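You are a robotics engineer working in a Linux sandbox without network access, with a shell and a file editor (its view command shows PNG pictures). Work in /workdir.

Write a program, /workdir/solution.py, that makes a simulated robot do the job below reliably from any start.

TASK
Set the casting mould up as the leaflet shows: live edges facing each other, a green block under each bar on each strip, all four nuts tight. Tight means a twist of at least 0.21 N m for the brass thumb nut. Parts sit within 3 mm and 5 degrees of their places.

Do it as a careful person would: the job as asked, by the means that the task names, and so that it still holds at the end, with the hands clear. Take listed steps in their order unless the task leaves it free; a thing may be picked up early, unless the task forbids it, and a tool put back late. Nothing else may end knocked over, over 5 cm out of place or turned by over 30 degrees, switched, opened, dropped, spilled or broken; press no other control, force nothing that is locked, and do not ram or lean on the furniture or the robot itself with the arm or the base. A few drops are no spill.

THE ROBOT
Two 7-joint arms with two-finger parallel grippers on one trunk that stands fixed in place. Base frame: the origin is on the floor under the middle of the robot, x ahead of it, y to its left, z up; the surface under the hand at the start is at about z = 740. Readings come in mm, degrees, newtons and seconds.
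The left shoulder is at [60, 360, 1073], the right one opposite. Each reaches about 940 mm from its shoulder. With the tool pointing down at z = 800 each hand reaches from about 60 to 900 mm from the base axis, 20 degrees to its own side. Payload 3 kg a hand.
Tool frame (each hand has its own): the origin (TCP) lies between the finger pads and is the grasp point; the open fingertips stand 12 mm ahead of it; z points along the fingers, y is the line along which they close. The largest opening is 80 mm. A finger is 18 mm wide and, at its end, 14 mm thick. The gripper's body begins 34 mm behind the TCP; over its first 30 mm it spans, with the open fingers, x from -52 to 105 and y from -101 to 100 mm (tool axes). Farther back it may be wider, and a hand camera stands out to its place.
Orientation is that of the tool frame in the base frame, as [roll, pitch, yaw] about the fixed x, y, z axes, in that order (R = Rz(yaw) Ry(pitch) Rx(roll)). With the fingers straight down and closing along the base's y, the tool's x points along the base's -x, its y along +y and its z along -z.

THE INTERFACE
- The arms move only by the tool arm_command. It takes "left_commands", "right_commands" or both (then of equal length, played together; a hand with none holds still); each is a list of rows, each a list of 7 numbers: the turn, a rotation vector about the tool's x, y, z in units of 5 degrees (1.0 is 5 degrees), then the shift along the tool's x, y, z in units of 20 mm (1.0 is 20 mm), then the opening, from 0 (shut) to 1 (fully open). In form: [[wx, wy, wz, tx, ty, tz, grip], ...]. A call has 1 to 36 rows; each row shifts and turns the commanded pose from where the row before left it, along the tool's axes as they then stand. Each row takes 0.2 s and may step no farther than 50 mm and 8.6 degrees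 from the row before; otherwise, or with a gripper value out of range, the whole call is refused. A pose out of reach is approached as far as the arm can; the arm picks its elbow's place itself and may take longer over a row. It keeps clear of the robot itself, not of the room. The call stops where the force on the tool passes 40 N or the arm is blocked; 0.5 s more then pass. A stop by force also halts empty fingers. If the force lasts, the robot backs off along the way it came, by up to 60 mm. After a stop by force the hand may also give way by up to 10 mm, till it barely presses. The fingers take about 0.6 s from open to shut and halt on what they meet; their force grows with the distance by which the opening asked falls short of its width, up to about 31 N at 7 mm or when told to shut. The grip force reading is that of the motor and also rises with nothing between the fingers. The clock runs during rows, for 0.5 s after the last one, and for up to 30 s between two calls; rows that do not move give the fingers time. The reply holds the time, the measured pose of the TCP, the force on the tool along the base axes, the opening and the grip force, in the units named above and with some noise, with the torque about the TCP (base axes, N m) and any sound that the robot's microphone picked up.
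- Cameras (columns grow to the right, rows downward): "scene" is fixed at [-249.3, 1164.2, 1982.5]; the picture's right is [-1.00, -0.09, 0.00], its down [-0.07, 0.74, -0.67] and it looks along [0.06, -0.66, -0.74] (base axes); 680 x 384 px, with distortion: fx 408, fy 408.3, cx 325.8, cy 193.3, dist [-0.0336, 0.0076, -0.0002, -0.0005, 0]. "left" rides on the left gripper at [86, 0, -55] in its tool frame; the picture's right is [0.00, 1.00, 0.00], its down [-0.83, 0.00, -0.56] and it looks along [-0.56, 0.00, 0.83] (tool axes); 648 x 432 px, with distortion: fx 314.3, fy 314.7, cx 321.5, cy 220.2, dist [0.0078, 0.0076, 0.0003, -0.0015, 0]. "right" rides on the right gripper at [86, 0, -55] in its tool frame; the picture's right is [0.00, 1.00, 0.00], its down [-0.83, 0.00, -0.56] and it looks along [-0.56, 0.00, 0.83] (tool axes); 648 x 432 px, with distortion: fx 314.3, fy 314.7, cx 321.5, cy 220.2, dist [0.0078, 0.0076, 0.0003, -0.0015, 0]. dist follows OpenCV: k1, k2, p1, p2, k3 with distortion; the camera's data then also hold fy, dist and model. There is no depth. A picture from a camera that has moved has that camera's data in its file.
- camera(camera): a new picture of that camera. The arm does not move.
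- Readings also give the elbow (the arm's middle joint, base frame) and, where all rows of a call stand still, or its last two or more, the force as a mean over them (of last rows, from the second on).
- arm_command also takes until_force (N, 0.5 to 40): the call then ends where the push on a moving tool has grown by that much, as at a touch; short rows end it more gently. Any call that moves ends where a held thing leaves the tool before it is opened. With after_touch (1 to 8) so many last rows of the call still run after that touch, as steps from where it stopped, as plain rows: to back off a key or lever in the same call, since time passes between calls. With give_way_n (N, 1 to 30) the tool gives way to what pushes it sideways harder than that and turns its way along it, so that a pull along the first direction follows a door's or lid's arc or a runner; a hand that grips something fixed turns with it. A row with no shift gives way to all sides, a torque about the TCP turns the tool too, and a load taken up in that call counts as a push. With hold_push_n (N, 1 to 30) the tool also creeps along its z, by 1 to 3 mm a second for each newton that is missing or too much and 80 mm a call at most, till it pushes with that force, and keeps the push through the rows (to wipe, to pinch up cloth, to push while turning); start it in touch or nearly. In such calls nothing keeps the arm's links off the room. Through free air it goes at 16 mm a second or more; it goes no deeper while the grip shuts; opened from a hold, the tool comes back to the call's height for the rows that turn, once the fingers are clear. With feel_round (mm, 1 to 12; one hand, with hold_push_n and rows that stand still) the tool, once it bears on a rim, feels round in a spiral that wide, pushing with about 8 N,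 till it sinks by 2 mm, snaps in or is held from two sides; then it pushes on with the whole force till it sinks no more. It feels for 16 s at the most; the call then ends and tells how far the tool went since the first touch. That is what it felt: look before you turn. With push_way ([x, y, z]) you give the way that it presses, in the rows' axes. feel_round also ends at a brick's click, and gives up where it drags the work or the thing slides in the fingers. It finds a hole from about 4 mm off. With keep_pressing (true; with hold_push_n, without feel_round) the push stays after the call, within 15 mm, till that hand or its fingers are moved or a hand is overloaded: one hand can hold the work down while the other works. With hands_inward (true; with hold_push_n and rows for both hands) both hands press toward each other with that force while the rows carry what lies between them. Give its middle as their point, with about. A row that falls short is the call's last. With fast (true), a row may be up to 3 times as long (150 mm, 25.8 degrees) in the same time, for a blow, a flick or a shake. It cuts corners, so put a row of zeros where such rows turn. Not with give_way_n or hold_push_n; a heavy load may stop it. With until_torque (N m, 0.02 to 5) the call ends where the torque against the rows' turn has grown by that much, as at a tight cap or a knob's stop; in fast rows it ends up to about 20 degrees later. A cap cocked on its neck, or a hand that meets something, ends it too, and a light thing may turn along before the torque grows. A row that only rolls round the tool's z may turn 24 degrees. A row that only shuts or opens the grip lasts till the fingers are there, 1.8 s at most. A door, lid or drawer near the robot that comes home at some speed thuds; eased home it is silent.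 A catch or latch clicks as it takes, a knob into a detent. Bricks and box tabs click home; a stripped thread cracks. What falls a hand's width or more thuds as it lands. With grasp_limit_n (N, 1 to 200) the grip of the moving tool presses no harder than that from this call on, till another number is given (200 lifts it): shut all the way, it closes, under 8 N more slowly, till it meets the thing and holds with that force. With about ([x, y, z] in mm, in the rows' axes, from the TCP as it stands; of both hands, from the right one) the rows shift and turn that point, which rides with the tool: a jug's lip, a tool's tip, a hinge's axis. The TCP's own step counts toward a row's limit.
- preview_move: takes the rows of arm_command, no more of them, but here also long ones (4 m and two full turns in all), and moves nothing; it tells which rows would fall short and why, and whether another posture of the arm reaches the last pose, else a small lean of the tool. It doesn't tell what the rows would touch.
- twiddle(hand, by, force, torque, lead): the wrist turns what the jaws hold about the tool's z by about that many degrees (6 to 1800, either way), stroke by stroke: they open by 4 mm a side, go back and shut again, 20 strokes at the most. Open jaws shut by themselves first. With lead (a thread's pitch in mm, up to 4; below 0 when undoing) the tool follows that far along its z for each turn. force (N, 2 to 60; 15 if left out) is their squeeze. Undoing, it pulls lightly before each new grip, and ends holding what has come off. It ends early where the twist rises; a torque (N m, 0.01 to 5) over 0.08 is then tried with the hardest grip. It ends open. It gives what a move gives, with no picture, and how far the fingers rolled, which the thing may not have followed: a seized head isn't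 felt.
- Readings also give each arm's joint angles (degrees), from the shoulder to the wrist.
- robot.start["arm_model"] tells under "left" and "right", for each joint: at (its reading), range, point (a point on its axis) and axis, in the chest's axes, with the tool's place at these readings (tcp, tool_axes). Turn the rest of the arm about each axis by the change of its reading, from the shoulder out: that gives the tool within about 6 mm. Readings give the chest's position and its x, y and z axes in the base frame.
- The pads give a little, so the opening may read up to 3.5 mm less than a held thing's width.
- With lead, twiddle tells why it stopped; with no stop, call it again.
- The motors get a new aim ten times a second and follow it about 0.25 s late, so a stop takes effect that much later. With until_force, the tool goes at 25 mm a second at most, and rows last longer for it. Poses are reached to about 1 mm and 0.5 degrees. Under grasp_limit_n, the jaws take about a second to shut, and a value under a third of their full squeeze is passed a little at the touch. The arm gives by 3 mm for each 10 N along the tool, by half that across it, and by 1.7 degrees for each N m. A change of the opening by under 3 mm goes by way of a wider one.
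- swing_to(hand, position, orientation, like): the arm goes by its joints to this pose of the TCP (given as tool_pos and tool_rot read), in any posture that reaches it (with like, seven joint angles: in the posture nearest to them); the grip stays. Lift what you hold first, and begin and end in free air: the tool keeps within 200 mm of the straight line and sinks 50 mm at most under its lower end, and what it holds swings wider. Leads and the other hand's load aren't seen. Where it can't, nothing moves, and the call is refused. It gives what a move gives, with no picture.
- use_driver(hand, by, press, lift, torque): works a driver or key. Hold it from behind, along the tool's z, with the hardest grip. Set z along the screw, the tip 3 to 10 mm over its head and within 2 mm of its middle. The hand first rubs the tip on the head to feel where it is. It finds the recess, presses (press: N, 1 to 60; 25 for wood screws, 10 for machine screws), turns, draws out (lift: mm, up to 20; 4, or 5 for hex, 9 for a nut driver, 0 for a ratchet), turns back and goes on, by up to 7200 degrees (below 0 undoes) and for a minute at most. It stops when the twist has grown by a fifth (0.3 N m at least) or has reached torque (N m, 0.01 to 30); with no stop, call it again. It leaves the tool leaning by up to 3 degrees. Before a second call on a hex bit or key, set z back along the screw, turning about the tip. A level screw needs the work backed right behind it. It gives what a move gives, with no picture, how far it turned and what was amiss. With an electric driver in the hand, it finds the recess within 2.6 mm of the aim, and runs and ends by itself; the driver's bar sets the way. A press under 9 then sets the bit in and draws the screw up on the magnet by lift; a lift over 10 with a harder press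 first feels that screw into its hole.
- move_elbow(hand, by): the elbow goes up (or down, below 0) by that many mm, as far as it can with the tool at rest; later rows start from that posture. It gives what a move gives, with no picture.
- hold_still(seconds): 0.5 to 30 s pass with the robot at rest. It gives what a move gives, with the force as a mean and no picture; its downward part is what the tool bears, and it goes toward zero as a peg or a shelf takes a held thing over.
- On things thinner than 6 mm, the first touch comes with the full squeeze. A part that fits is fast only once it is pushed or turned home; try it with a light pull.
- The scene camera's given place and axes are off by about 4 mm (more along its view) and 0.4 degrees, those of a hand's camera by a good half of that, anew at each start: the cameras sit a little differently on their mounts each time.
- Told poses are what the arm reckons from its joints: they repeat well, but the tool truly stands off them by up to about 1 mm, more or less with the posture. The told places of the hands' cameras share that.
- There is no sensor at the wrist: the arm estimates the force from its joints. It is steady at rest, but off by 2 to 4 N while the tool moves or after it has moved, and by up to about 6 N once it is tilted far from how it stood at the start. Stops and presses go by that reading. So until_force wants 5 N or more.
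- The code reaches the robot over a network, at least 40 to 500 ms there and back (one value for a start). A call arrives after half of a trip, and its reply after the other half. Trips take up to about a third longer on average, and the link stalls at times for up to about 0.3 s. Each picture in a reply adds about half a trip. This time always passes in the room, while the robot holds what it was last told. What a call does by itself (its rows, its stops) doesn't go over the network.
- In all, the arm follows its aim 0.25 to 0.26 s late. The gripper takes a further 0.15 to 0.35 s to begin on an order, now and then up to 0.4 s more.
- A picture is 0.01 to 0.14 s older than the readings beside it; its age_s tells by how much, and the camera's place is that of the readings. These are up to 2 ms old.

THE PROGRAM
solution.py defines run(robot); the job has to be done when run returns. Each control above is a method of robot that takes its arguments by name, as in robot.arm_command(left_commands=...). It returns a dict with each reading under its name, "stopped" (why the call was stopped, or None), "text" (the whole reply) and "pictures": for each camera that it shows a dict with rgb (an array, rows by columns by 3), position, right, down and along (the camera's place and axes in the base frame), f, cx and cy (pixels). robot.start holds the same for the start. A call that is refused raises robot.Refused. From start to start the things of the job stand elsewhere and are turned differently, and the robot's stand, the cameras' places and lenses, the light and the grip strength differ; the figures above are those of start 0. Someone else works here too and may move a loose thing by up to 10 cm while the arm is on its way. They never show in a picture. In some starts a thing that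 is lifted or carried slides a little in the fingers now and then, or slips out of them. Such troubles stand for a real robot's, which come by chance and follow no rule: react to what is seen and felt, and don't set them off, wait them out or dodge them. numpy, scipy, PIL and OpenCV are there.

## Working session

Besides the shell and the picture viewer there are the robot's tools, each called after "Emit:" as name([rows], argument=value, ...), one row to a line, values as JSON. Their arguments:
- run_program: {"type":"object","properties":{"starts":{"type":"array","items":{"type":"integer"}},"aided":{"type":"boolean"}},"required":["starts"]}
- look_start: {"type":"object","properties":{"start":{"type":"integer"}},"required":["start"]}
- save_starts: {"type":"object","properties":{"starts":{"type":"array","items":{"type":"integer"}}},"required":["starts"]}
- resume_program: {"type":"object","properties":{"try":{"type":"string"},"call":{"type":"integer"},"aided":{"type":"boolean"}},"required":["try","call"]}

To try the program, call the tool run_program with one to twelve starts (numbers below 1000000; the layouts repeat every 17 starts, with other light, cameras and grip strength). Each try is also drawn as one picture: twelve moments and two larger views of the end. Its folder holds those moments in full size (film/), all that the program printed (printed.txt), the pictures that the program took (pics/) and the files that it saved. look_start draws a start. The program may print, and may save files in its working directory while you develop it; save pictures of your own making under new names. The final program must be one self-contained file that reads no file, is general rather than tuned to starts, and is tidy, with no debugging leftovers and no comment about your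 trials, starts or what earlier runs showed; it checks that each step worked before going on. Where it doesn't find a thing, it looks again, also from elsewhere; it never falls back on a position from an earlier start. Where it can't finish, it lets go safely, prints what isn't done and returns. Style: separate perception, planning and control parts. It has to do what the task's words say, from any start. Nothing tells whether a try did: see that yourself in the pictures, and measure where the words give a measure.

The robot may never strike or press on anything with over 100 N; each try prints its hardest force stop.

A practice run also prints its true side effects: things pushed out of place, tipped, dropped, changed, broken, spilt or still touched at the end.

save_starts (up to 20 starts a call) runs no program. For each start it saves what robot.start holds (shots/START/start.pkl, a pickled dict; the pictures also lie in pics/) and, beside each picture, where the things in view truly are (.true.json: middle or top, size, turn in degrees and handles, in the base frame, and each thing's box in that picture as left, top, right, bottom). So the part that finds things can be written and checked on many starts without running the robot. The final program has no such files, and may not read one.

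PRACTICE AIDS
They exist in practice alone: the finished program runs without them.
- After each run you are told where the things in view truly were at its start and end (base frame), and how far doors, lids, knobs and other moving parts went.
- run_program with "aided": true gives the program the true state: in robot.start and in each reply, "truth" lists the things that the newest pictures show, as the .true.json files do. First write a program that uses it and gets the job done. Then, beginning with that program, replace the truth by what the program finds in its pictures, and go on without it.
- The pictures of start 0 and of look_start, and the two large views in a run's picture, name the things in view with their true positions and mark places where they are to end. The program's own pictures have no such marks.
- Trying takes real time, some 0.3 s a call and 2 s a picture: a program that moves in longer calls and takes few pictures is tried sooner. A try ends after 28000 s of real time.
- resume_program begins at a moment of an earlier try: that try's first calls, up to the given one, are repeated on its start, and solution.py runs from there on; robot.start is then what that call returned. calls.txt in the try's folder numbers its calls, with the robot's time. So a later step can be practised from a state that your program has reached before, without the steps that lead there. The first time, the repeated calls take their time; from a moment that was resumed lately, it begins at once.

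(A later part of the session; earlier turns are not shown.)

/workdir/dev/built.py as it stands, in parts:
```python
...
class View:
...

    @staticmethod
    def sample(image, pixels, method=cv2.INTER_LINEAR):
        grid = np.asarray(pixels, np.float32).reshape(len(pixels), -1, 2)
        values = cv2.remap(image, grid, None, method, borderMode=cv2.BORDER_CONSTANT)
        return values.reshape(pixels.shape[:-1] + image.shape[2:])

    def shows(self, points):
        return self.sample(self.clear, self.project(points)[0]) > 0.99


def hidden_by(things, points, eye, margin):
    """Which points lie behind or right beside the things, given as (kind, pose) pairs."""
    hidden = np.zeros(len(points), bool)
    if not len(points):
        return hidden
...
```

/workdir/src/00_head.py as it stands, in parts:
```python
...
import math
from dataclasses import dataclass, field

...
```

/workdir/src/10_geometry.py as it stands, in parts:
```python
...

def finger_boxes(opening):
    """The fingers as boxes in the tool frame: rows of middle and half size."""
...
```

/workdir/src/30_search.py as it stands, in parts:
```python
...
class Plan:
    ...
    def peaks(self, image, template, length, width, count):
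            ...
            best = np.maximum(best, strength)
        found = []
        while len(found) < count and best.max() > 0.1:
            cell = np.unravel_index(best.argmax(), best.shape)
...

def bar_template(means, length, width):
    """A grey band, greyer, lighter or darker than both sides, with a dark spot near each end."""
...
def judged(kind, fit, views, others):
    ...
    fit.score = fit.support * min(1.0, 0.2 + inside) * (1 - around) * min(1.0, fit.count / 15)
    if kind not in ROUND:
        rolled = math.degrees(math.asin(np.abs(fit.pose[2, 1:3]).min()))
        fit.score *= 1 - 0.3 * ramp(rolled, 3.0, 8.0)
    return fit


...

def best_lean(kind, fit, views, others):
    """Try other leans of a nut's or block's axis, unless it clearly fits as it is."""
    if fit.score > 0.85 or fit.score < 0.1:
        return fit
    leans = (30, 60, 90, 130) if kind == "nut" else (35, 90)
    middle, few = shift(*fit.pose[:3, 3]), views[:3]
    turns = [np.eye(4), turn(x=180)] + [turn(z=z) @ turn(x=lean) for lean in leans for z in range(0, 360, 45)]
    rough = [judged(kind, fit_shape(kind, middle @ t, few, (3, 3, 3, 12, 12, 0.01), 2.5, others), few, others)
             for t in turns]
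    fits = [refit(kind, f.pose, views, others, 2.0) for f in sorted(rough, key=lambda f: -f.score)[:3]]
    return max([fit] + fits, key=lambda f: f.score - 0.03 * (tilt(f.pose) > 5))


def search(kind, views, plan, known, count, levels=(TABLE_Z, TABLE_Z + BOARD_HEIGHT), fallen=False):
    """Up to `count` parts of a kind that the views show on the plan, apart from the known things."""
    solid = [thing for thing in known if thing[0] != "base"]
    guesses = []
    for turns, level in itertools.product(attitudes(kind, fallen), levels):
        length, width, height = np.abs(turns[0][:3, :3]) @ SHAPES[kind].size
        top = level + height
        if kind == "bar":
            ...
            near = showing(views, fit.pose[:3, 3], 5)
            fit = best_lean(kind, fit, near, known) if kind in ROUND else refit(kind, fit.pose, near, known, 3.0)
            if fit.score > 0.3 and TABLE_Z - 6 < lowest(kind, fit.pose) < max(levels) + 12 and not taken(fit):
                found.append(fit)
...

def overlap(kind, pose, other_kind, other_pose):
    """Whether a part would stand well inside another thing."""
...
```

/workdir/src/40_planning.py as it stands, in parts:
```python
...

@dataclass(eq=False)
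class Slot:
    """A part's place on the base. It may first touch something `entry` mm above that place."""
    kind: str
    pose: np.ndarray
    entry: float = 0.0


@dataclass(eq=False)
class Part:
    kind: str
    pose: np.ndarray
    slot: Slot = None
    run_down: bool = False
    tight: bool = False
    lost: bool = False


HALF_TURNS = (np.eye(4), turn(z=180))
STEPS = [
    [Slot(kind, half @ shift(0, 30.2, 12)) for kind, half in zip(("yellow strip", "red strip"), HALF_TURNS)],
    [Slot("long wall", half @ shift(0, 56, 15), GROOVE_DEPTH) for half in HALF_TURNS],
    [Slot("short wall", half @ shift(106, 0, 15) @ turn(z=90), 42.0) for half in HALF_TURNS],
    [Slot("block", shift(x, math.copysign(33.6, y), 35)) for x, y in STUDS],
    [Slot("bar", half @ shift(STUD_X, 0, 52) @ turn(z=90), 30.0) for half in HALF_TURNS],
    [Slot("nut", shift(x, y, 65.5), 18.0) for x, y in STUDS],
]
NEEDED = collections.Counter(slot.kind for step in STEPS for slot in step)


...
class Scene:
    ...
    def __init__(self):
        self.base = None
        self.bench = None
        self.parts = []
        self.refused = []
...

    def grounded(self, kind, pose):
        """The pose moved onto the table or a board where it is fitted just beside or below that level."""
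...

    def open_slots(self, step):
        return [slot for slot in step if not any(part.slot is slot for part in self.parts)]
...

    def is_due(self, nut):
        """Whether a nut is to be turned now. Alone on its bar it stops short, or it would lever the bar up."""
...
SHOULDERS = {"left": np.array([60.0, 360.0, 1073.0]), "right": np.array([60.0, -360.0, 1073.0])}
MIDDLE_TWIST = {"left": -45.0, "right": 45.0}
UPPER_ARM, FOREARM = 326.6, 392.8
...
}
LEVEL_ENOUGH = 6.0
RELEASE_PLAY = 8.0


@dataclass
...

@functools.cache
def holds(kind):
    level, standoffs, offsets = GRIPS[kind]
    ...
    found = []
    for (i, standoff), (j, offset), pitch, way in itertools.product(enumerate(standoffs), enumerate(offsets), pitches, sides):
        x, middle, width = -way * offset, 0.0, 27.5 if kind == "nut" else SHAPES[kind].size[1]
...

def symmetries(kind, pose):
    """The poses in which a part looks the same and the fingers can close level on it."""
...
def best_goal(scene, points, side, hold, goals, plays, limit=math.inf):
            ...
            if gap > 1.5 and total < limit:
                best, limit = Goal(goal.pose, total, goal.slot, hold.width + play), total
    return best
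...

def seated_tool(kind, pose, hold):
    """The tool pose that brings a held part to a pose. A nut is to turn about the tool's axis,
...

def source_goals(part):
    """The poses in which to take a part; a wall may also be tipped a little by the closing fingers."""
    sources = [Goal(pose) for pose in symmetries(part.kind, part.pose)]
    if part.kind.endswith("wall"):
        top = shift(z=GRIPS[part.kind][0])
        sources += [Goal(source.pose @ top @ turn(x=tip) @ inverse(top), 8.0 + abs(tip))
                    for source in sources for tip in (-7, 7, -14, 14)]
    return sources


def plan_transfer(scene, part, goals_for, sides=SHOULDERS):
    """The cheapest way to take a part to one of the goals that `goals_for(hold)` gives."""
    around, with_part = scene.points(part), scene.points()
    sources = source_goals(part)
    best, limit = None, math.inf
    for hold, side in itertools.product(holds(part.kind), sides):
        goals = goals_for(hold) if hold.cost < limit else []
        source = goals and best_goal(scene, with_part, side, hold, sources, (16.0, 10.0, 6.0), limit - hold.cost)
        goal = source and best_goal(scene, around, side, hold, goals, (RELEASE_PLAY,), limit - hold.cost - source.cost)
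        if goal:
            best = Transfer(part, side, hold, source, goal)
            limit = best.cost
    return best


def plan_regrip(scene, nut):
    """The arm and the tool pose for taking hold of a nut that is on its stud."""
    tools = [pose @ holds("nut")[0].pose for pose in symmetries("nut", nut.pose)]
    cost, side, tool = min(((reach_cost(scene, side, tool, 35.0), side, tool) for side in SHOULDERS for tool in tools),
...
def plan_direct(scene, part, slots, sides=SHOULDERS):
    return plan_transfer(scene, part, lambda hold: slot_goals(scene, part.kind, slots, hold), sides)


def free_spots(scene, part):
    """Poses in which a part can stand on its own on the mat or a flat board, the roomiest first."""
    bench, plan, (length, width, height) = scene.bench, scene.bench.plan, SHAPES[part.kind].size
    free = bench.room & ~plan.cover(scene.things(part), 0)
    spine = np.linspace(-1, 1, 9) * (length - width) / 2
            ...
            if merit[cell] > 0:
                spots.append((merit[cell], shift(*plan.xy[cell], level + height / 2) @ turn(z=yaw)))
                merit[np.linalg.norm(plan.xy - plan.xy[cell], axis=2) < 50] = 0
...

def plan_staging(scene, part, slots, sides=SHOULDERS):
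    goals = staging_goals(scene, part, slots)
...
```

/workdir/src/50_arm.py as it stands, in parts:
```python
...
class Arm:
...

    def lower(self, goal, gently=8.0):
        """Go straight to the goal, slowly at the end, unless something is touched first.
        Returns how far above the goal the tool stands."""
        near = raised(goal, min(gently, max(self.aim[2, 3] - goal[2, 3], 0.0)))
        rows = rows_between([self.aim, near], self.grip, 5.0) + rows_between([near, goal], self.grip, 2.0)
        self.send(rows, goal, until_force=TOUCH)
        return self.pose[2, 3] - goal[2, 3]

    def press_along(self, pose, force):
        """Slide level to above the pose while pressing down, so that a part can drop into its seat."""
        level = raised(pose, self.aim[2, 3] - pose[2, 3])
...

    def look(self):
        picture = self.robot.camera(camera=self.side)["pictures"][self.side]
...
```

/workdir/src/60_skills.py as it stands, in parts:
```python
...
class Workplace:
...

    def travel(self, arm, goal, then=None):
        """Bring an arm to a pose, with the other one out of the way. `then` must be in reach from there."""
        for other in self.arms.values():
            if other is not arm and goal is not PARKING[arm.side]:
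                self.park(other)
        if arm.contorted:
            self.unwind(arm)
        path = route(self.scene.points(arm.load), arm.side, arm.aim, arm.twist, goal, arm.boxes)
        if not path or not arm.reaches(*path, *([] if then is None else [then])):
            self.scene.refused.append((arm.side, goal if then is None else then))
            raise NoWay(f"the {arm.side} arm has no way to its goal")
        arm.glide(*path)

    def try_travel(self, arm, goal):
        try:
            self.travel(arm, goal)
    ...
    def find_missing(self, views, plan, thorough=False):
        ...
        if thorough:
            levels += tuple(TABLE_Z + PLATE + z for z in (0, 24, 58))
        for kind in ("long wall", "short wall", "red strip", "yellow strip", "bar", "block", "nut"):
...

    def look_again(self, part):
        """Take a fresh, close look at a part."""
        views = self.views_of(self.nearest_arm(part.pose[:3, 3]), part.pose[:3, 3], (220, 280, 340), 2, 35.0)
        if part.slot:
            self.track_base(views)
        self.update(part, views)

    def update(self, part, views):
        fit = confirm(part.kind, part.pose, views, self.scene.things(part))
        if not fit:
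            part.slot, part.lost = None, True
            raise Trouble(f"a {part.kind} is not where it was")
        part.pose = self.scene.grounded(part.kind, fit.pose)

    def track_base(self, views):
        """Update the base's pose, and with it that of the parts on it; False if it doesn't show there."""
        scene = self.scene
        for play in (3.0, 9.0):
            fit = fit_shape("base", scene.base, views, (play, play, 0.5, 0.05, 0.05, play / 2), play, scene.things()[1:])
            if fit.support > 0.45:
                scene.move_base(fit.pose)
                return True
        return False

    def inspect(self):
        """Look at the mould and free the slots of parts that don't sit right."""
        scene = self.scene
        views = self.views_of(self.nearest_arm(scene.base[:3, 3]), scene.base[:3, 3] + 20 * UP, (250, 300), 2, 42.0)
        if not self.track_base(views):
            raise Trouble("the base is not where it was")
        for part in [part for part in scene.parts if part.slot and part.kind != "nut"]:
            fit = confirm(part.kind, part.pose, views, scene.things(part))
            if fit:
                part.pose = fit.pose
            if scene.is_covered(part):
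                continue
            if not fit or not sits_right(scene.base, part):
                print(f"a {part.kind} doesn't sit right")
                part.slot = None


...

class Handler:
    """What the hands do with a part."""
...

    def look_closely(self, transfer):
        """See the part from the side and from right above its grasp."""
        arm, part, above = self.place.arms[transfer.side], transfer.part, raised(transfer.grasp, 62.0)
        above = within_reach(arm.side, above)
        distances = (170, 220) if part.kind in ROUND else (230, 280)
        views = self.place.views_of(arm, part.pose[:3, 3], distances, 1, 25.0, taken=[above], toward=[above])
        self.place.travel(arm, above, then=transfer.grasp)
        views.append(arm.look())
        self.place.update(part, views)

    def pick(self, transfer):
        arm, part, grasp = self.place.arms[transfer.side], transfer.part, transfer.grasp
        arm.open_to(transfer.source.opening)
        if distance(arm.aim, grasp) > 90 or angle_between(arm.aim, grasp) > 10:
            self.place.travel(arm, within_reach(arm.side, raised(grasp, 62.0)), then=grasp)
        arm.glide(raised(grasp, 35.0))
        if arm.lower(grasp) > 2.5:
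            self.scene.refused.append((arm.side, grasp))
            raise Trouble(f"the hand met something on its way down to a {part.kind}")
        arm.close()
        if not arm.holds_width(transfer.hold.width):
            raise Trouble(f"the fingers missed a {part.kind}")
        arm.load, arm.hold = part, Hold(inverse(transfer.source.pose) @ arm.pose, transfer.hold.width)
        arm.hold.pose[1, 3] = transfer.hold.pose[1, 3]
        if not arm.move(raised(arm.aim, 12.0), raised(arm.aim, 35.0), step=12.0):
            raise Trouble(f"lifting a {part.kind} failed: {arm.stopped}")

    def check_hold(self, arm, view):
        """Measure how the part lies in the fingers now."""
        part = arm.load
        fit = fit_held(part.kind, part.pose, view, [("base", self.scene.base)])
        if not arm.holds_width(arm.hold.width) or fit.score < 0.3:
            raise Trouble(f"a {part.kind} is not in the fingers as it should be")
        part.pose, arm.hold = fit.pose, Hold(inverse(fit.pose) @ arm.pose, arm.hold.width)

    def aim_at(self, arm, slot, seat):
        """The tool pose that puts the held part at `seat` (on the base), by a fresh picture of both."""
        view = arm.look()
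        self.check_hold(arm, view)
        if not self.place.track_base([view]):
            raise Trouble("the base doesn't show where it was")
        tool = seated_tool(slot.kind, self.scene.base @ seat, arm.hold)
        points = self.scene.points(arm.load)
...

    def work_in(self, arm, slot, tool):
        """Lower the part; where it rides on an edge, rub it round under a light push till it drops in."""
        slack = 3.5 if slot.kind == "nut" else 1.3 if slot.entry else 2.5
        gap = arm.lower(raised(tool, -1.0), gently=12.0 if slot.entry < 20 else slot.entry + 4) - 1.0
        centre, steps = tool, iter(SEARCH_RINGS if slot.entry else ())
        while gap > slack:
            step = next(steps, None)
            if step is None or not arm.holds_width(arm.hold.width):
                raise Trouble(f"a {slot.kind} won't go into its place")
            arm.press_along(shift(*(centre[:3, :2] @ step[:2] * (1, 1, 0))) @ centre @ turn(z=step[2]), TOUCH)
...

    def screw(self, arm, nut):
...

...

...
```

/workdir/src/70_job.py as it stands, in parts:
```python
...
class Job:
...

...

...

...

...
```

```bash
cd /workdir/dev && python3 - <<'E'
from edit import *
# ---------- geometry
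sub('00_head.py','from dataclasses import dataclass, field','from dataclasses import dataclass, field, replace')
sub('10_geometry.py','''def finger_boxes(opening):''','''def lying_roll(kind, pose):
    """The quarter turns about its length, in degrees, that bring a long part's frame upright."""
    return 0 if kind in ROUND else 90 * round(math.degrees(math.atan2(-pose[2, 1], pose[2, 2])) / 90)


def finger_boxes(opening):''')

# ---------- search
between('30_search.py','def best_lean(','def search(','''def best_lean(kind, fit, views, others):
    """Try other leans of a part, unless it clearly fits as it is."""
    if fit.score > (0.85 if kind in ROUND else 0.6) or fit.score < 0.1:
        return fit
    middle, few = shift(*fit.pose[:3, 3]), views[:3]
    if kind in ROUND:
        leans = (30, 60, 90, 130) if kind == "nut" else (35, 90)
        turns = [np.eye(4), turn(x=180)] + [turn(z=z) @ turn(x=lean) for lean in leans for z in range(0, 360, 45)]
        starts, freedom, reach = [middle @ t for t in turns], (3, 3, 3, 12, 12, 0.01), 2.5
    else:
        length = SHAPES[kind].size[0]
        starts = [middle @ turn(z=heading(fit.pose)) @ turn(y=math.degrees(math.asin(rise / length))) @ turn(x=roll)
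                  for rise in (0, -18, 18, -38, 38) for roll in range(0, 180 if kind in ("bar", "short wall") else 360, 30)]
        freedom, reach = (8, 8, 8, 12, 4, 4), 8.0
    rough = [judged(kind, fit_shape(kind, start, few, freedom, reach, others), few, others) for start in starts]
    fits = [refit(kind, f.pose, views, others, 2.0) for f in sorted(rough, key=lambda f: -f.score)[:3]]
    return max([fit] + fits, key=lambda f: f.score - 0.03 * (tilt(f.pose) > 5))


''')
sub('30_search.py','''            fit = best_lean(kind, fit, near, known) if kind in ROUND else refit(kind, fit.pose, near, known, 3.0)
''','''            if kind not in ROUND:
                fit = refit(kind, fit.pose, near, known, 3.0)
            if kind in ROUND or fallen and sum(f.score > 0.6 for f in found) < count and next(tries) < 3:
                fit = best_lean(kind, fit, near, known)
''')
sub('30_search.py','''    found = []
    for fit in sorted(fits''','''    found, tries = [], itertools.count()
    for fit in sorted(fits''')

# ---------- planning
between('40_planning.py','@dataclass(eq=False)\nclass Slot','@dataclass(eq=False)\nclass Part','''@dataclass(eq=False)
class Slot:
    """A part's place on the base. The part may first touch something `entry` mm above that place,
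    and up to `safe` mm above it the fingers can let go without its toppling."""
    kind: str
    pose: np.ndarray
    entry: float
    safe: float


''')
between('40_planning.py','STEPS = [','NEEDED =','''STEPS = [
    [Slot(kind, half @ shift(0, 30.2, 12), 0.0, 7.0) for kind, half in zip(("yellow strip", "red strip"), HALF_TURNS)],
    [Slot("long wall", half @ shift(0, 56, 15), GROOVE_DEPTH, 7.5) for half in HALF_TURNS],
    [Slot("short wall", half @ shift(106, 0, 15) @ turn(z=90), 42.0, 20.0) for half in HALF_TURNS],
    [Slot("block", shift(x, math.copysign(33.6, y), 35), 0.0, 7.0) for x, y in STUDS],
    [Slot("bar", half @ shift(STUD_X, 0, 52) @ turn(z=90), 30.0, 7.5) for half in HALF_TURNS],
    [Slot("nut", shift(x, y, 65.5), 18.0, 4.5) for x, y in STUDS],
]
THREAD_START = 8.3
''')
sub('40_planning.py','''        self.base = None
        self.bench = None''','''        self.base = None
        self.base_lost = False
        self.bench = None''')
between('40_planning.py','    def grounded(self','    def open_slots','''    @staticmethod
    def grounded(kind, pose):
        """The pose moved onto the table or a board where it is fitted just beside or below that level."""
        if abs(lying_roll(kind, pose)) == 180 and not kind.endswith("strip"):
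            pose = pose @ turn(y=180)
        bottom, roll = lowest(kind, pose), turn(x=lying_roll(kind, pose))
        for level in (TABLE_Z, TABLE_Z + BOARD_HEIGHT):
            if abs(bottom - level) < 4.0 or bottom < level == TABLE_Z:
                if kind not in ROUND and tilt(pose @ roll) < 3.0 and abs(pose[2, 0]) * SHAPES[kind].size[0] < 3.0:
                    pose = upright(pose @ roll) @ inverse(roll)
                return raised(pose, level - lowest(kind, pose))
        return pose

''')
sub('40_planning.py','''    def is_due(self, nut):''','''    def stud_of(self, part):
        """The slot of the stud whose thread holds this part, if there is one."""
        for slot in STEPS[-1] if part.kind == "nut" else ():
            offset = part.pose[:3, 3] - (self.base @ slot.pose)[:3, 3]
            if np.linalg.norm(offset[:2]) < 9.0 and -6.0 < offset[2] < THREAD_START + 4:
                return slot
        return None

    def is_due(self, nut):''')
between('40_planning.py','@dataclass\nclass Hold','@dataclass\nclass Transfer','''@dataclass
class Hold:
    """The tool's pose in the part's frame, and the part's width between the pads.
    `roll` tells from which side the fingers come, as `lying_roll` does."""
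    pose: np.ndarray
    width: float
    cost: float = 0.0
    roll: int = 0

    @property
    def pitch(self):
        return tilt(self.pose @ DOWN)


@dataclass
class Goal:
    """A pose of a part at which it is taken or left: in a slot, in the other hand's `relay` hold, or neither."""
    pose: np.ndarray
    cost: float = 0.0
    slot: Slot = None
    opening: float = 0.0
    relay: Hold = None


''')
between('40_planning.py','@functools.cache\ndef holds','def symmetries','''def section(kind, x):
    """Two opposite corners of a part's cross-section where fingers at x would touch it."""
    half = SHAPES[kind].size / 2
    if kind.endswith("strip"):
        return np.array([(x, np.interp(np.linspace(x - 9, x + 9, 7), *SHAPES[kind].live_edge.T).min(), -half[2]), (x, *half[1:])])
    return np.array([(x, *-half[1:]), (x, *half[1:])])


def tool_on(point, way, pitch, standoff):
    return shift(*point) @ turn(z=90 - 90 * way) @ turn(y=pitch) @ shift(z=standoff) @ DOWN


@functools.cache
def holds(kind):
    level, standoffs, offsets = GRIPS[kind]
    pitches = range(-120, 121, 15) if kind in ROUND else (0, -12, 12, -24, 24)
    ways = (1,) if len(symmetries(kind, np.eye(4))) > 1 else (1, -1)
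    found = []
    for (i, standoff), (j, offset), pitch, way in itertools.product(enumerate(standoffs), enumerate(offsets), pitches, ways):
        low, high = section(kind, -way * offset)
        pose = tool_on((low[0], (low[1] + high[1]) / 2, level), way, pitch, standoff)
        found.append(Hold(pose, NUT_WIDTH if kind == "nut" else high[1] - low[1], 2.0 * i + 1.5 * j + 0.05 * abs(pitch)))
    return sorted(found, key=lambda hold: hold.cost)


@functools.cache
def end_holds(kind, roll):
    """Holds near an end of a long part, with the hand leaning outward, that leave room for the other hand."""
    end = SHAPES[kind].size[0] / 2 - 13
    found = []
    for (i, offset), (j, pitch), way in itertools.product(enumerate({min(50, end), min(75, end)}), enumerate((-10, -22)), (1, -1)):
        corners = transform(turn(x=-roll), section(kind, -way * offset))
        low, high = corners.min(axis=0), corners.max(axis=0)
        pose = tool_on((low[0], (low[1] + high[1]) / 2, max(high[2] - 9, low[2] + 8)), way, pitch, 7.0)
        found.append(Hold(turn(x=roll) @ pose, high[1] - low[1], 3.0 * i + 2.0 * j, roll))
    return sorted(found, key=lambda hold: hold.cost)


''')
sub('40_planning.py','enumerate({min(50, end), min(75, end)})','enumerate(offsets)')
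sub('40_planning.py','''    end = SHAPES[kind].size[0] / 2 - 13
    found = []
''','''    offsets = (40,) if kind == "short wall" else (50, 75)
    found = []
''')
sub('40_planning.py','''LEVEL_ENOUGH = 6.0
''','''NUT_WIDTH = 27.5
LEVEL_ENOUGH = 6.0
''')
sub('40_planning.py','best, limit = Goal(goal.pose, total, goal.slot, hold.width + play), total','best, limit = replace(goal, cost=total, opening=hold.width + play), total')
between('40_planning.py','def source_goals','def plan_regrip','''def source_goals(part):
    """The poses in which to take a part; a wall may also be tipped a little by the closing fingers."""
    if lying_roll(part.kind, part.pose):
        return [Goal(part.pose)]
    sources = [Goal(pose) for pose in symmetries(part.kind, part.pose)]
    if part.kind.endswith("wall"):
        top = shift(z=GRIPS[part.kind][0])
        sources += [Goal(source.pose @ top @ turn(x=tip) @ inverse(top), 8.0 + abs(tip))
                    for source in sources for tip in (-7, 7, -14, 14)]
    return sources


def plan_transfer(scene, part, goals_for, sides):
    """The cheapest way to take a part to one of the goals that `goals_for(side, hold)` gives."""
    around, with_part = scene.points(part), scene.points()
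    sources, roll = source_goals(part), lying_roll(part.kind, part.pose)
    best, limit = None, math.inf
    for hold, side in itertools.product(end_holds(part.kind, roll) if roll else holds(part.kind), sides):
        goals = goals_for(side, hold) if hold.cost < limit else []
        source = goals and best_goal(scene, with_part, side, hold, sources, (16.0, 10.0, 6.0), limit - hold.cost)
        goal = source and best_goal(scene, around, side, hold, goals, (RELEASE_PLAY,), limit - hold.cost - source.cost)
        if goal:
            best = Transfer(part, side, hold, source, goal)
            limit = best.cost
    return best


''')
sub('40_planning.py','lambda hold: slot_goals(scene, part.kind, slots, hold), sides)','lambda side, hold: slot_goals(scene, part.kind, slots, hold), sides)')
between('40_planning.py','def free_spots','    free = bench.room','''def free_spots(scene, part, roll=0):
    """Poses in which a part can rest on its own on the mat or a flat board, the roomiest first."""
    bench, plan = scene.bench, scene.bench.plan
    length, width, height = np.abs(turn(x=roll)[:3, :3]) @ SHAPES[part.kind].size
''')
sub('40_planning.py','shift(*plan.xy[cell], level + height / 2) @ turn(z=yaw)))','shift(*plan.xy[cell], level + height / 2) @ turn(z=yaw) @ turn(x=-roll)))')
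between('40_planning.py','def plan_staging',None,'''def plan_staging(scene, part, slots, sides):
    goals = staging_goals(scene, part, slots)
    return plan_transfer(scene, part, lambda side, hold: goals, sides)


def plan_put_down(scene, side, part, hold):
    """Where to leave a part that is in the hand."""
    slots = [slot for step in STEPS for slot in scene.open_slots(step)]
    points = scene.points(part)
    ready = [] if hold.roll else staging_goals(scene, part, slots)
    return (best_goal(scene, points, side, hold, ready, (RELEASE_PLAY,)) or
            best_goal(scene, points, side, hold, [Goal(pose) for pose in free_spots(scene, part, hold.roll)], (RELEASE_PLAY,)))


def relay_approach(tool):
    """The poses by which a hand comes to a part in the other hand: from its own side, then along its fingers."""
    back = tool @ shift(z=-55)
    return [shift(*(110 * unit(tool[:3, 0] * (1, 1, 0)))) @ back, back, tool]


def meeting_goals(scene, part, side, hold):
    """Poses in the air at which the other hand can take a fallen part over, a quarter turn nearer upright.
    The two hands stand in a V, each on its own side and with its camera outward."""
    other, options = OTHER_SIDE[side], []
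    way = math.copysign(1, hold.pose[0, 0])
    roll = hold.roll - int(math.copysign(90, hold.roll))
    relay = next(relay for relay in end_holds(part.kind, roll) if relay.pose[0, 0] * way < 0)
    for x, y, yaw, share in itertools.product((380, 460, 540), (-160, 0, 160), (-20, 0, 20), (0.5, 0.42, 0.58)):
        pose = (shift(x, y, MEETING_HEIGHT) @ turn(z=yaw + math.copysign(90, way * SHOULDERS[side][1]))
                @ turn(x=-(hold.roll + share * (roll - hold.roll))))
        cost = max(reach_cost(scene, other, tool) for tool in relay_approach(pose @ relay.pose)[::2])
        cost += 0.04 * max(0.0, 200 - np.linalg.norm((x, y) - scene.base[:2, 3]))
        options.append((cost + reach_cost(scene, side, pose @ hold.pose), Goal(pose, cost, relay=relay)))
    points, boxes = scene.points(part), hand_boxes(FULL_OPENING)
    return [goal for cost, goal in sorted(options, key=lambda option: option[0])[:8] if cost < math.inf
            and all(clearance(points, boxes, tool) > 15 for tool in relay_approach(goal.pose @ relay.pose))]


def plan_meeting(scene, side, part, hold):
    return best_goal(scene, scene.points(part), side, hold, meeting_goals(scene, part, side, hold), (RELEASE_PLAY,))


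def plan_righting(scene, part, slots, sides):
    return plan_transfer(scene, part, functools.partial(meeting_goals, scene, part), sides)


def plan_next(scene, parts, slots, sides=SHOULDERS):
    """The next transfer for one of the parts: straight to a slot, by way of a free spot, or into the other hand."""
    for planner in (plan_direct, plan_staging, plan_righting):
        suited = [part for part in parts if bool(lying_roll(part.kind, part.pose)) == (planner is plan_righting)]
        options = [transfer for transfer in (planner(scene, part, slots, sides) for part in suited) if transfer]
        if options:
            return min(options, key=lambda transfer: transfer.cost)
    return None
''')
sub('40_planning.py','''MIDDLE_TWIST =''','''OTHER_SIDE = {"left": "right", "right": "left"}
MIDDLE_TWIST =''')
sub('40_planning.py','''RELEASE_PLAY = 8.0
''','''RELEASE_PLAY = 8.0
MEETING_HEIGHT = 920.0
''')
E
grep -n "THREAD_START\|NUT_WIDTH" ../src/*.py
```

```text
../src/40_planning.py:35:THREAD_START = 8.3
../src/40_planning.py:104:            if np.linalg.norm(offset[:2]) < 9.0 and -6.0 < offset[2] < THREAD_START + 4:
../src/40_planning.py:278:NUT_WIDTH = 27.5
../src/40_planning.py:346:        found.append(Hold(pose, NUT_WIDTH if kind == "nut" else high[1] - low[1], 2.0 * i + 1.5 * j + 0.05 * abs(pitch)))
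../src/60_skills.py:200:THREAD_START, SNUG = 8.3, 0.7
../src/60_skills.py:201:NUT_WIDTH, NUT_FACET, STROKE = 27.5, 45.0, 270.0
../src/60_skills.py:266:        depth = THREAD_START if slot.kind == "nut" else 0.0
../src/60_skills.py:319:            arm.regrip(NUT_WIDTH + 10, -back, arm.aim[2, 3] - (nut.pose @ holds("nut")[0].pose)[2, 3], force)
../src/60_skills.py:320:        if arm.stopped or not arm.holds_width(NUT_WIDTH):
../src/60_skills.py:343:        if np.linalg.norm(nut.pose[:2, 3] - seat[:2, 3]) > 4.0 or not -5.0 < height < THREAD_START + 4:
../src/60_skills.py:346:        nut.pose = raised(seat, np.clip(height, -1.5, THREAD_START))
```

```bash
cd /workdir/dev && python3 - <<'E'
from edit import *
# ---------- arm
between('50_arm.py','    def lower(self','    def press_along','''    def lower(self, goal, gently=8.0):
        """Go straight to the goal, slowly at the end, unless something is touched first.
        Returns how far above the goal the tool stands."""
        back = self.aim[:3, 3] - goal[:3, 3]
        near = shift(*(unit(back) * min(gently, np.linalg.norm(back)))) @ goal
        rows = rows_between([self.aim, near], self.grip, 5.0) + rows_between([near, goal], self.grip, 2.0)
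        self.send(rows, goal, until_force=TOUCH)
        return self.pose[2, 3] - goal[2, 3]

''')
sub('50_arm.py','''    def look(self):''','''    def take(self, part, pose, hold):
        """Shut the fingers on a part that has this pose; they centre it between them."""
        self.close()
        if not self.holds_width(hold.width):
            raise Trouble(f"the fingers missed a {part.kind}")
        taken = inverse(pose) @ self.pose
        self.load, self.hold = part, replace(hold, pose=taken @ shift(y=(inverse(taken) @ hold.pose)[1, 3]))

    def look(self):''')
sub('40_planning.py','''def seated_tool(''','''def backed(tool, height):
    """The tool pose drawn up and out of a grasp, with neither finger moving toward the part."""
    return shift(*(height * unit(UP - tool[2, 1] * tool[:3, 1]))) @ tool


def seated_tool(''')

# ---------- workplace
between('60_skills.py','    def travel(self','    def try_travel','''    def travel(self, arm, goal, then=None):
        """Bring an arm to a pose, with the other one out of the way unless it offers a part.
        `then` must be in reach from there."""
        other = self.arms[OTHER_SIDE[arm.side]]
        if not other.load and goal is not PARKING[arm.side]:
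            self.park(other)
        if arm.contorted:
            self.unwind(arm)
        path = route(self.scene.points(arm.load), arm.side, arm.aim, arm.twist, goal, arm.boxes)
        if not path or not arm.reaches(*path, *([] if then is None else [then])):
            self.scene.refused.append((arm.side, goal if then is None else then))
            raise NoWay(f"the {arm.side} arm has no way to its goal")
        arm.glide(*path)

''')
sub('60_skills.py','levels += tuple(TABLE_Z + PLATE + z for z in (0, 24, 58))','levels += tuple(TABLE_Z + PLATE + z for z in (0, 24, 36, 58))')
between('60_skills.py','    def look_again(self','    def inspect','''    def look_again(self, part):
        """Take a fresh, close look at a part."""
        self.update(part, self.views_of(self.nearest_arm(part.pose[:3, 3]), part.pose[:3, 3], (220, 280, 340), 2, 35.0))

    def update(self, part, views):
        scene = self.scene
        if (np.abs(transform(inverse(scene.base), part.pose[:3, 3])[:2]) < SHAPES["base"].size[:2] / 2).all():
            self.require_base(views)
        fit = confirm(part.kind, part.pose, views, scene.things(part))
        if not fit:
            part.slot, part.lost = None, True
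            raise Trouble(f"a {part.kind} is not where it was")
        part.pose = scene.grounded(part.kind, fit.pose)

    def track_base(self, views):
        """Update the base's pose, and with it that of the parts on it; False if it doesn't show there."""
        scene = self.scene
        for play in (3.0, 9.0):
            fit = fit_shape("base", scene.base, views, (play, play, 0.5, 0.05, 0.05, play / 2), play, scene.things()[1:])
            if fit.support > 0.45:
                scene.move_base(fit.pose)
                return True
        return False

    def require_base(self, views):
        if not self.track_base(views):
            self.scene.base_lost = True
            raise Trouble("the base doesn't show where it was")

    def find_base_again(self):
        """Look for the base, with all that is on it, around where it last was."""
        scene, last = self.scene, self.scene.base
        views = self.views_of(self.nearest_arm(last[:3, 3]), last[:3, 3], (380, 330), 3, 30.0)
        load = [(part.kind, inverse(last) @ part.pose) for part in scene.parts if part.slot]
        fit = search_laden_base(last, load, views)
        if not fit:
            raise Trouble("the base is not in sight")
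        scene.move_base(fit.pose)
        scene.base_lost = False

''')
sub('60_skills.py','''        if not self.track_base(views):
            raise Trouble("the base is not where it was")
        for part in''','''        self.require_base(views)
        for part in''')

# ---------- handler
between('60_skills.py','THREAD_START, SNUG =','class Handler','''SNUG = 1.0
NUT_FACET, STROKE = 45.0, 270.0
LIGHT_GRIP = 9.0
SEARCH_RINGS = [(-radius * math.cos(angle), -radius * math.sin(angle), 0.4 * (i % 3 - 1)) for radius, count in ((1.7, 6), (2.8, 9))
                for i, angle in enumerate((np.arange(count) + 0.5) * 2 * np.pi / count)]


''')
between('60_skills.py','    def look_closely(self','    def aim_at','''    def look_closely(self, transfer):
        """See the part from the side and from right above its grasp."""
        arm, part = self.place.arms[transfer.side], transfer.part
        above = within_reach(arm.side, raised(transfer.grasp, 62.0))
        distances = (170, 220) if part.kind in ROUND else (230, 280)
        views = self.place.views_of(arm, part.pose[:3, 3], distances, 1, 25.0, taken=[above], toward=[above])
        self.place.travel(arm, above, then=transfer.grasp)
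        views.append(arm.look())
        self.place.update(part, views)
        if self.scene.stud_of(part):
            raise Trouble("a nut turns out to be on a stud")

    def pick(self, transfer):
        arm, part, grasp = self.place.arms[transfer.side], transfer.part, transfer.grasp
        arm.open_to(transfer.source.opening)
        if distance(arm.aim, grasp) > 90 or angle_between(arm.aim, grasp) > 10:
            self.place.travel(arm, within_reach(arm.side, raised(grasp, 62.0)), then=grasp)
        arm.glide(backed(grasp, 35.0))
        if arm.lower(grasp) > 2.5:
            self.scene.refused.append((arm.side, grasp))
            raise Trouble(f"the hand met something on its way down to a {part.kind}")
        arm.take(part, transfer.source.pose, transfer.hold)
        if not arm.move(raised(arm.aim, 12.0), raised(arm.aim, 35.0), step=12.0):
            raise Trouble(f"lifting a {part.kind} failed: {arm.stopped}")

    def hand_over(self, giver, meeting):
        """Pass the held part to the other hand, and return that hand."""
        part, taker = giver.load, self.place.arms[OTHER_SIDE[giver.side]]
        self.place.travel(giver, meeting.pose @ giver.hold.pose)
        aside, back, tool = relay_approach(part.pose @ meeting.relay.pose)
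        self.place.travel(taker, aside, then=tool)
        taker.grip = (meeting.relay.width + 24) / FULL_OPENING
        taker.glide(back)
        fit = fit_shape(part.kind, part.pose, [taker.look()], (3, 3, 3, 1.5, 2, 2), 7.0)
        pose = fit.pose if fit.support > 0.4 else part.pose
        tool = pose @ meeting.relay.pose
        taker.glide(tool @ shift(z=-25))
        if not taker.move(tool, step=5.0, until_force=TOUCH):
            raise Trouble(f"the {taker.side} hand met something on its way to a {part.kind}")
        taker.take(part, pose, meeting.relay)
        self.withdraw(giver)
        return taker

    def withdraw(self, arm):
        """Leave the part to the other hand."""
        arm.open_to(min(FULL_OPENING, arm.width + 24))
        arm.glide(*relay_approach(arm.aim)[1::-1])
        arm.grip = 1.0
        self.place.park(arm)

    def check_hold(self, arm, view):
        """Measure how the part lies in the fingers now."""
        part = arm.load
        fit = fit_held(part.kind, part.pose, view, [("base", self.scene.base)])
        if not arm.holds_width(arm.hold.width) or fit.score < 0.3:
            raise Trouble(f"a {part.kind} is not in the fingers as it should be")
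        part.pose, arm.hold = fit.pose, replace(arm.hold, pose=inverse(fit.pose) @ arm.pose)

''')
sub('60_skills.py','''        if not self.place.track_base([view]):
            raise Trouble("the base doesn't show where it was")
        tool = seated''','''        self.place.require_base([view])
        tool = seated''')
between('60_skills.py','    def work_in(self','    def screw(self','''    def work_in(self, arm, slot, tool):
        """Lower the part; where it rides on an edge, rub it round under a light push till it drops in.
        A part that stays just above its place is left to settle, and to be judged by eye."""
        slack = 3.5 if slot.kind == "nut" else 1.5
        gap = arm.lower(raised(tool, -1.0), gently=12.0 if slot.entry < 20 else slot.entry + 4) - 1.0
        centre, steps = tool, iter(SEARCH_RINGS if slot.entry else ())
        while gap > slack and arm.holds_width(arm.hold.width):
            step = next(steps, None)
            if step is None:
                break
            arm.press_along(shift(*(centre[:3, :2] @ step[:2] * (1, 1, 0))) @ centre @ turn(z=step[2]), TOUCH)
            before, gap = gap, arm.pose[2, 3] - tool[2, 3]
            if gap > slack and before - gap > 3.5:
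                centre, steps = raised(arm.aim, -gap), iter(SEARCH_RINGS)
                gap = arm.lower(raised(centre, -1.0), gently=12.0) - 1.0
        if gap > slot.safe or not arm.holds_width(arm.hold.width):
            raise Trouble(f"a {slot.kind} won't go into its place")
        if gap > slack:
            arm.move(raised(centre, gap))

''')
between('60_skills.py','    def stroke(self','    def put_down','''    def stroke(self, arm, nut, force, most, pace=23.0):
        """Turn a nut by up to `most` degrees, after a fresh grip if the wrist has little way left."""
        if arm.twist < 40.0 - STROKE / 2:
            back = NUT_FACET * math.floor((STROKE / 2 + 3 - arm.twist) / NUT_FACET)
            arm.regrip(NUT_WIDTH + 10, -back, arm.aim[2, 3] - (nut.pose @ holds("nut")[0].pose)[2, 3], force)
        start = arm.twist
        if arm.stopped or not arm.holds_width(NUT_WIDTH) or not arm.roll(min(most, start + STROKE / 2), pace):
            raise Trouble("the fingers have lost a nut on its stud")
        nut.pose = raised(nut.pose, (arm.twist - start) * THREAD_PITCH / 360)

    def draw_tight(self, arm, nut):
        """Turn a nut with the firmest grip till its knurls have twice forced the fingers apart.
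        That takes a twist of the grip force times the length of a flat: 0.3 N m or more."""
        arm.close()
        narrowest, slips = arm.width, 0
        while slips < 2:
            if self.scene.height_of(nut) < -3.0:
                raise Trouble("a nut doesn't get tight")
            self.stroke(arm, nut, STRONGEST_GRIP, 2 * NUT_FACET / 3, pace=7.5)
            slipped = arm.width > narrowest + 0.6
            narrowest, slips = arm.width if slipped else min(narrowest, arm.width), slips + slipped
        nut.tight = True

    def resume_nut(self, nut):
        """Take hold of a nut that is loose on its stud and go on turning it."""
        scene = self.scene
        self.place.look_again(nut)
        if scene.stud_of(nut) is not nut.slot:
            nut.slot, nut.run_down = None, False
            raise Trouble("a nut is not on its stud")
        seat, height = scene.base @ nut.slot.pose, scene.height_of(nut)
        nut.pose = raised(seat, np.clip(height, -0.5, THREAD_START))
        regrip = plan_regrip(scene, nut)
        if not regrip:
            scene.refused.clear()
            raise Trouble("a nut is out of reach")
        arm, tool = self.place.arms[regrip[0]], regrip[1]
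        self.place.travel(arm, raised(tool, 35.0), then=tool)
        self.place.track_base([arm.look()])
        arm.open_to(44.0)
        arm.lower(shift(*(scene.base @ nut.slot.pose - seat)[:3, 3]) @ tool)
        arm.close(LIGHT_GRIP)
        if nut.run_down and height < SNUG + 2.0:
            self.draw_tight(arm, nut)
        else:
            self.screw(arm, nut)
        self.let_go(arm)

''')
sub('60_skills.py','''        arm.move(raised(arm.aim, 15.0), within_reach(arm.side, raised(arm.aim, 50.0)), step=18.0)''',
'''        arm.move(backed(arm.aim, 15.0), within_reach(arm.side, backed(arm.aim, 50.0)), step=18.0)''')

# ---------- job
between('70_job.py','    def advance(self','    def assemble','''    def advance(self, slots):
        """Bring one part to one of the slots, or to a spot from which it can go there."""
        transfer = self.choose(slots)
        arm, goal = self.place.arms[transfer.side], transfer.goal
        self.handler.pick(transfer)
        if goal.slot:
            return self.handler.seat(transfer)
        while goal and goal.relay:
            arm = self.handler.hand_over(arm, goal)
            goal = (plan_meeting if arm.hold.roll else plan_put_down)(self.scene, arm.side, arm.load, arm.hold)
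        if not goal:
            raise Trouble(f"there is no way on for a {arm.load.kind}")
        self.handler.put_down(arm, goal)

    def recover(self):
        """Get the hands free and clear after a trouble."""
        for arm in sorted(self.place.arms.values(), key=lambda arm: bool(arm.load)):
            other = self.place.arms[OTHER_SIDE[arm.side]]
            if arm.load:
                arm.move(arm.aim)
            if other.load and distance(arm.pose, other.pose) < 260:
                self.handler.withdraw(arm)
            elif arm.load and arm.holds_width(arm.hold.width):
                self.set_aside(arm)
            elif arm.load or arm.aim[2, 3] < 900:
                if arm.load:
                    arm.load.lost = True
                self.handler.let_go(arm)
            arm.load, arm.grip = None, 1.0

    def set_aside(self, arm):
        """Put the held part on a free spot or, failing that, on what is under it."""
        part = arm.load
        for _ in range(2):
            try:
                if lowest(part.kind, part.pose) < 850:
                    arm.move(within_reach(arm.side, raised(arm.aim, 850 - lowest(part.kind, part.pose))), step=20.0)
                goal = arm.holds_width(arm.hold.width) and plan_put_down(self.scene, arm.side, part, arm.hold)
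                if goal:
                    return self.handler.put_down(arm, goal)
            except Trouble as trouble:
                print(trouble)
        if arm.holds_width(arm.hold.width):
            arm.lower(raised(arm.aim, TABLE_Z - lowest(part.kind, part.pose)))
        part.lost = True
        self.handler.let_go(arm)

    def work_on(self, number):
        """Do the next thing for a step of the leaflet; returns the number of the step to go on with."""
        scene, step = self.scene, STEPS[number]
        if scene.base_lost:
            self.place.find_base_again()
        for part in [part for part in scene.parts if part.lost]:
            self.place.find_again(part)
        for part in scene.parts:
            if not part.slot and scene.stud_of(part) in scene.open_slots(STEPS[-1]):
                part.slot = scene.stud_of(part)
        due = [nut for nut in scene.loose_nuts() if scene.is_due(nut)]
        if due:
            self.handler.resume_nut(due[0])
        elif scene.open_slots(step):
            self.advance(scene.open_slots(step))
        else:
            self.place.inspect()
            return next((i for i, earlier in enumerate(STEPS) if scene.unfinished(earlier)), len(STEPS))
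        return number

''')

sub('30_search.py','''def overlap(kind''','''def search_laden_base(last, load, views):
    """The base within a hand's length of its last pose; `load` holds its parts, with poses in its own frame."""
    plan = Plan(last[:2, 3] - 330, last[:2, 3] + 330, 3.0)
    image = plan.lay(views, lambda view: view.colour("base"), [last[2, 3]])
    guesses = [last] + [shift(x, y, last[2, 3]) @ turn(z=heading(last) + wrap(angle - heading(last), 180))
                        for _, x, y, angle in plan.peaks(image, frame_template, *SHAPES["base"].size[:2], 3)]
    fits = [fit_shape("base", guess @ shift(x, y), views, (9, 9, 0.5, 0.05, 0.05, 4.5), 9.0,
                      [(kind, guess @ shift(x, y) @ pose) for kind, pose in load])
            for guess in guesses for x, y in ((0, 0), (12, 0), (-12, 0), (0, 12), (0, -12))]
    return max((fit for fit in fits if fit.support > 0.4), key=lambda fit: fit.support, default=None)


def overlap(kind''')
sub('30_search.py','''def bar_template(''','''def frame_template(means, length, width):
    """A patch of a colour whose middle may be covered."""
    inner = means(length - 6, 15, (0, width / 2 - 10), (0, 10 - width / 2))
    inner += means(15, width - 6, (length / 2 - 10, 0), (10 - length / 2, 0))
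    outer = means(length, 9, (0, width / 2 + 8), (0, -width / 2 - 8)) + means(9, width, (length / 2 + 8, 0), (-length / 2 - 8, 0))
    return (sum(inner) - 0.7 * sum(outer)) / 4


def bar_template(''')
E
./build.sh && cat > t12.py <<'E'
# base re-finding on saved inspect views
from fits import *
import time
np.set_printoptions(precision=1,suppress=True,linewidth=200)
rng=np.random.default_rng(0)
for run in sys.argv[1:]:
    F,V,_=records(run); seen=set()
    for r in F:
        if r['what']!='confirm' or r['n'] in seen or len(r['views'])!=2: continue
        B=r['others'][0][1]
        if np.linalg.norm((r['guess']-B)[:2,3])>110 or sum(x['n']==r['n'] for x in F)<2: continue
        seen.add(r['n']); vs=V(r)
        if not vs: continue
        load=[(k,inverse(B)@P) for k,P in r['others'][1:]+[(r['kind'],r['guess'])] if np.linalg.norm((P-B)[:2,3])<120]
        for i in range(2):
            a=rng.uniform(0,6.28); last=shift(100*np.cos(a),100*np.sin(a))@B@turn(z=rng.uniform(-25,25))
            t=time.time(); f=search_laden_base(last,load,vs)
            print(run,r['n'],len(load),f and (round(f.support,2),pose_error(B,f.pose)),f'{time.time()-t:.1f}s')
E
python3 t12.py 022_start3 022_start8 022_start5
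```

```text
022_start3 94 2 (0.97, array([-0. ,  0. , -0.1, -0.1, -0. , -0. ])) 1.1s
022_start3 94 2 (0.97, array([-0. ,  0. , -0.1, -0.1, -0. , -0. ])) 1.0s
022_start3 120 2 (0.95, array([-0. ,  0. , -0.1, -0.1, -0. , -0. ])) 1.0s
022_start3 120 2 (0.95, array([-0. ,  0. , -0.1, -0.1, -0. , -0. ])) 1.1s
022_start3 181 4 (0.95, array([-0.1, -0. , -0.1, -0.1, -0. ,  0. ])) 1.0s
022_start3 181 4 (0.94, array([-0. , -0. , -0.1, -0.1, -0. ,  0. ])) 0.9s
022_start3 272 6 (0.98, array([-0. ,  0.1, -0. , -0.1, -0. ,  0. ])) 0.9s
022_start3 272 6 (0.98, array([-0. ,  0.1, -0. , -0.1, -0. ,  0. ])) 1.0s
022_start3 381 10 (0.98, array([-0. ,  0. , -0. , -0.1, -0. ,  0. ])) 1.0s
022_start3 381 10 (0.98, array([-0. ,  0. , -0. , -0.1, -0. ,  0. ])) 1.2s
022_start3 508 12 (0.98, array([ 0.1, -0. , -0.2, -0.1, -0.1,  0. ])) 1.2s
022_start3 508 12 (0.98, array([ 0. , -0. , -0.2, -0.1, -0.1,  0. ])) 1.3s
022_start8 96 2 (0.95, array([ 0.,  0., -0., -0.,  0.,  0.])) 1.1s
022_start8 96 2 (0.92, array([ 0.,  0., -0., -0.,  0.,  0.])) 1.1s
022_start8 158 4 (0.96, array([ 0.,  0.,  0., -0.,  0., -0.])) 1.0s
022_start8 158 4 (0.97, array([ 0., -0.,  0., -0.,  0., -0.])) 1.0s
022_start8 204 6 (0.97, array([ 0., -0.,  0., -0.,  0.,  0.])) 0.9s
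022_start8 204 6 (0.98, array([ 0. , -0. ,  0.1, -0. ,  0. ,  0. ])) 0.9s
022_start8 326 10 (0.97, array([ 0., -0.,  0.,  0.,  0., -0.])) 1.2s
022_start8 326 10 (0.97, array([ 0.,  0.,  0.,  0.,  0., -0.])) 1.2s
022_start8 387 12 (0.98, array([ 0., -0., -0., -0.,  0.,  0.])) 1.1s
022_start8 387 12 (0.97, array([ 0.,  0., -0., -0.,  0.,  0.])) 1.1s
022_start5 94 2 (0.96, array([ 0.,  0.,  0., -0.,  0., -0.])) 1.0s
022_start5 94 2 (0.98, array([ 0., -0., -0., -0.,  0., -0.])) 1.0s
022_start5 160 4 (0.98, array([ 0. ,  0. ,  0.1, -0.1,  0. , -0. ])) 0.9s
022_start5 160 4 (0.98, array([ 0. , -0. ,  0.1, -0.1,  0. , -0. ])) 1.1s
022_start5 206 6 (0.98, array([ 0.1,  0. ,  0.1, -0.1,  0.1,  0. ])) 1.0s
022_start5 206 6 (0.98, array([ 0.1,  0. ,  0.1, -0.1,  0.1,  0. ])) 1.0s
022_start5 296 10 (0.96, array([ 0.2,  0.1, -0. , -0.1,  0.1, -0.1])) 1.1s
022_start5 296 10 (0.98, array([ 0.3,  0. , -0.1, -0. ,  0.1, -0. ])) 1.0s
022_start5 348 12 (0.98, array([ 0.1,  0. , -0. , -0.1,  0.1,  0. ])) 1.1s
022_start5 348 12 (0.97, array([ 0.1,  0. , -0. , -0.1,  0.1,  0. ])) 1.1s
```

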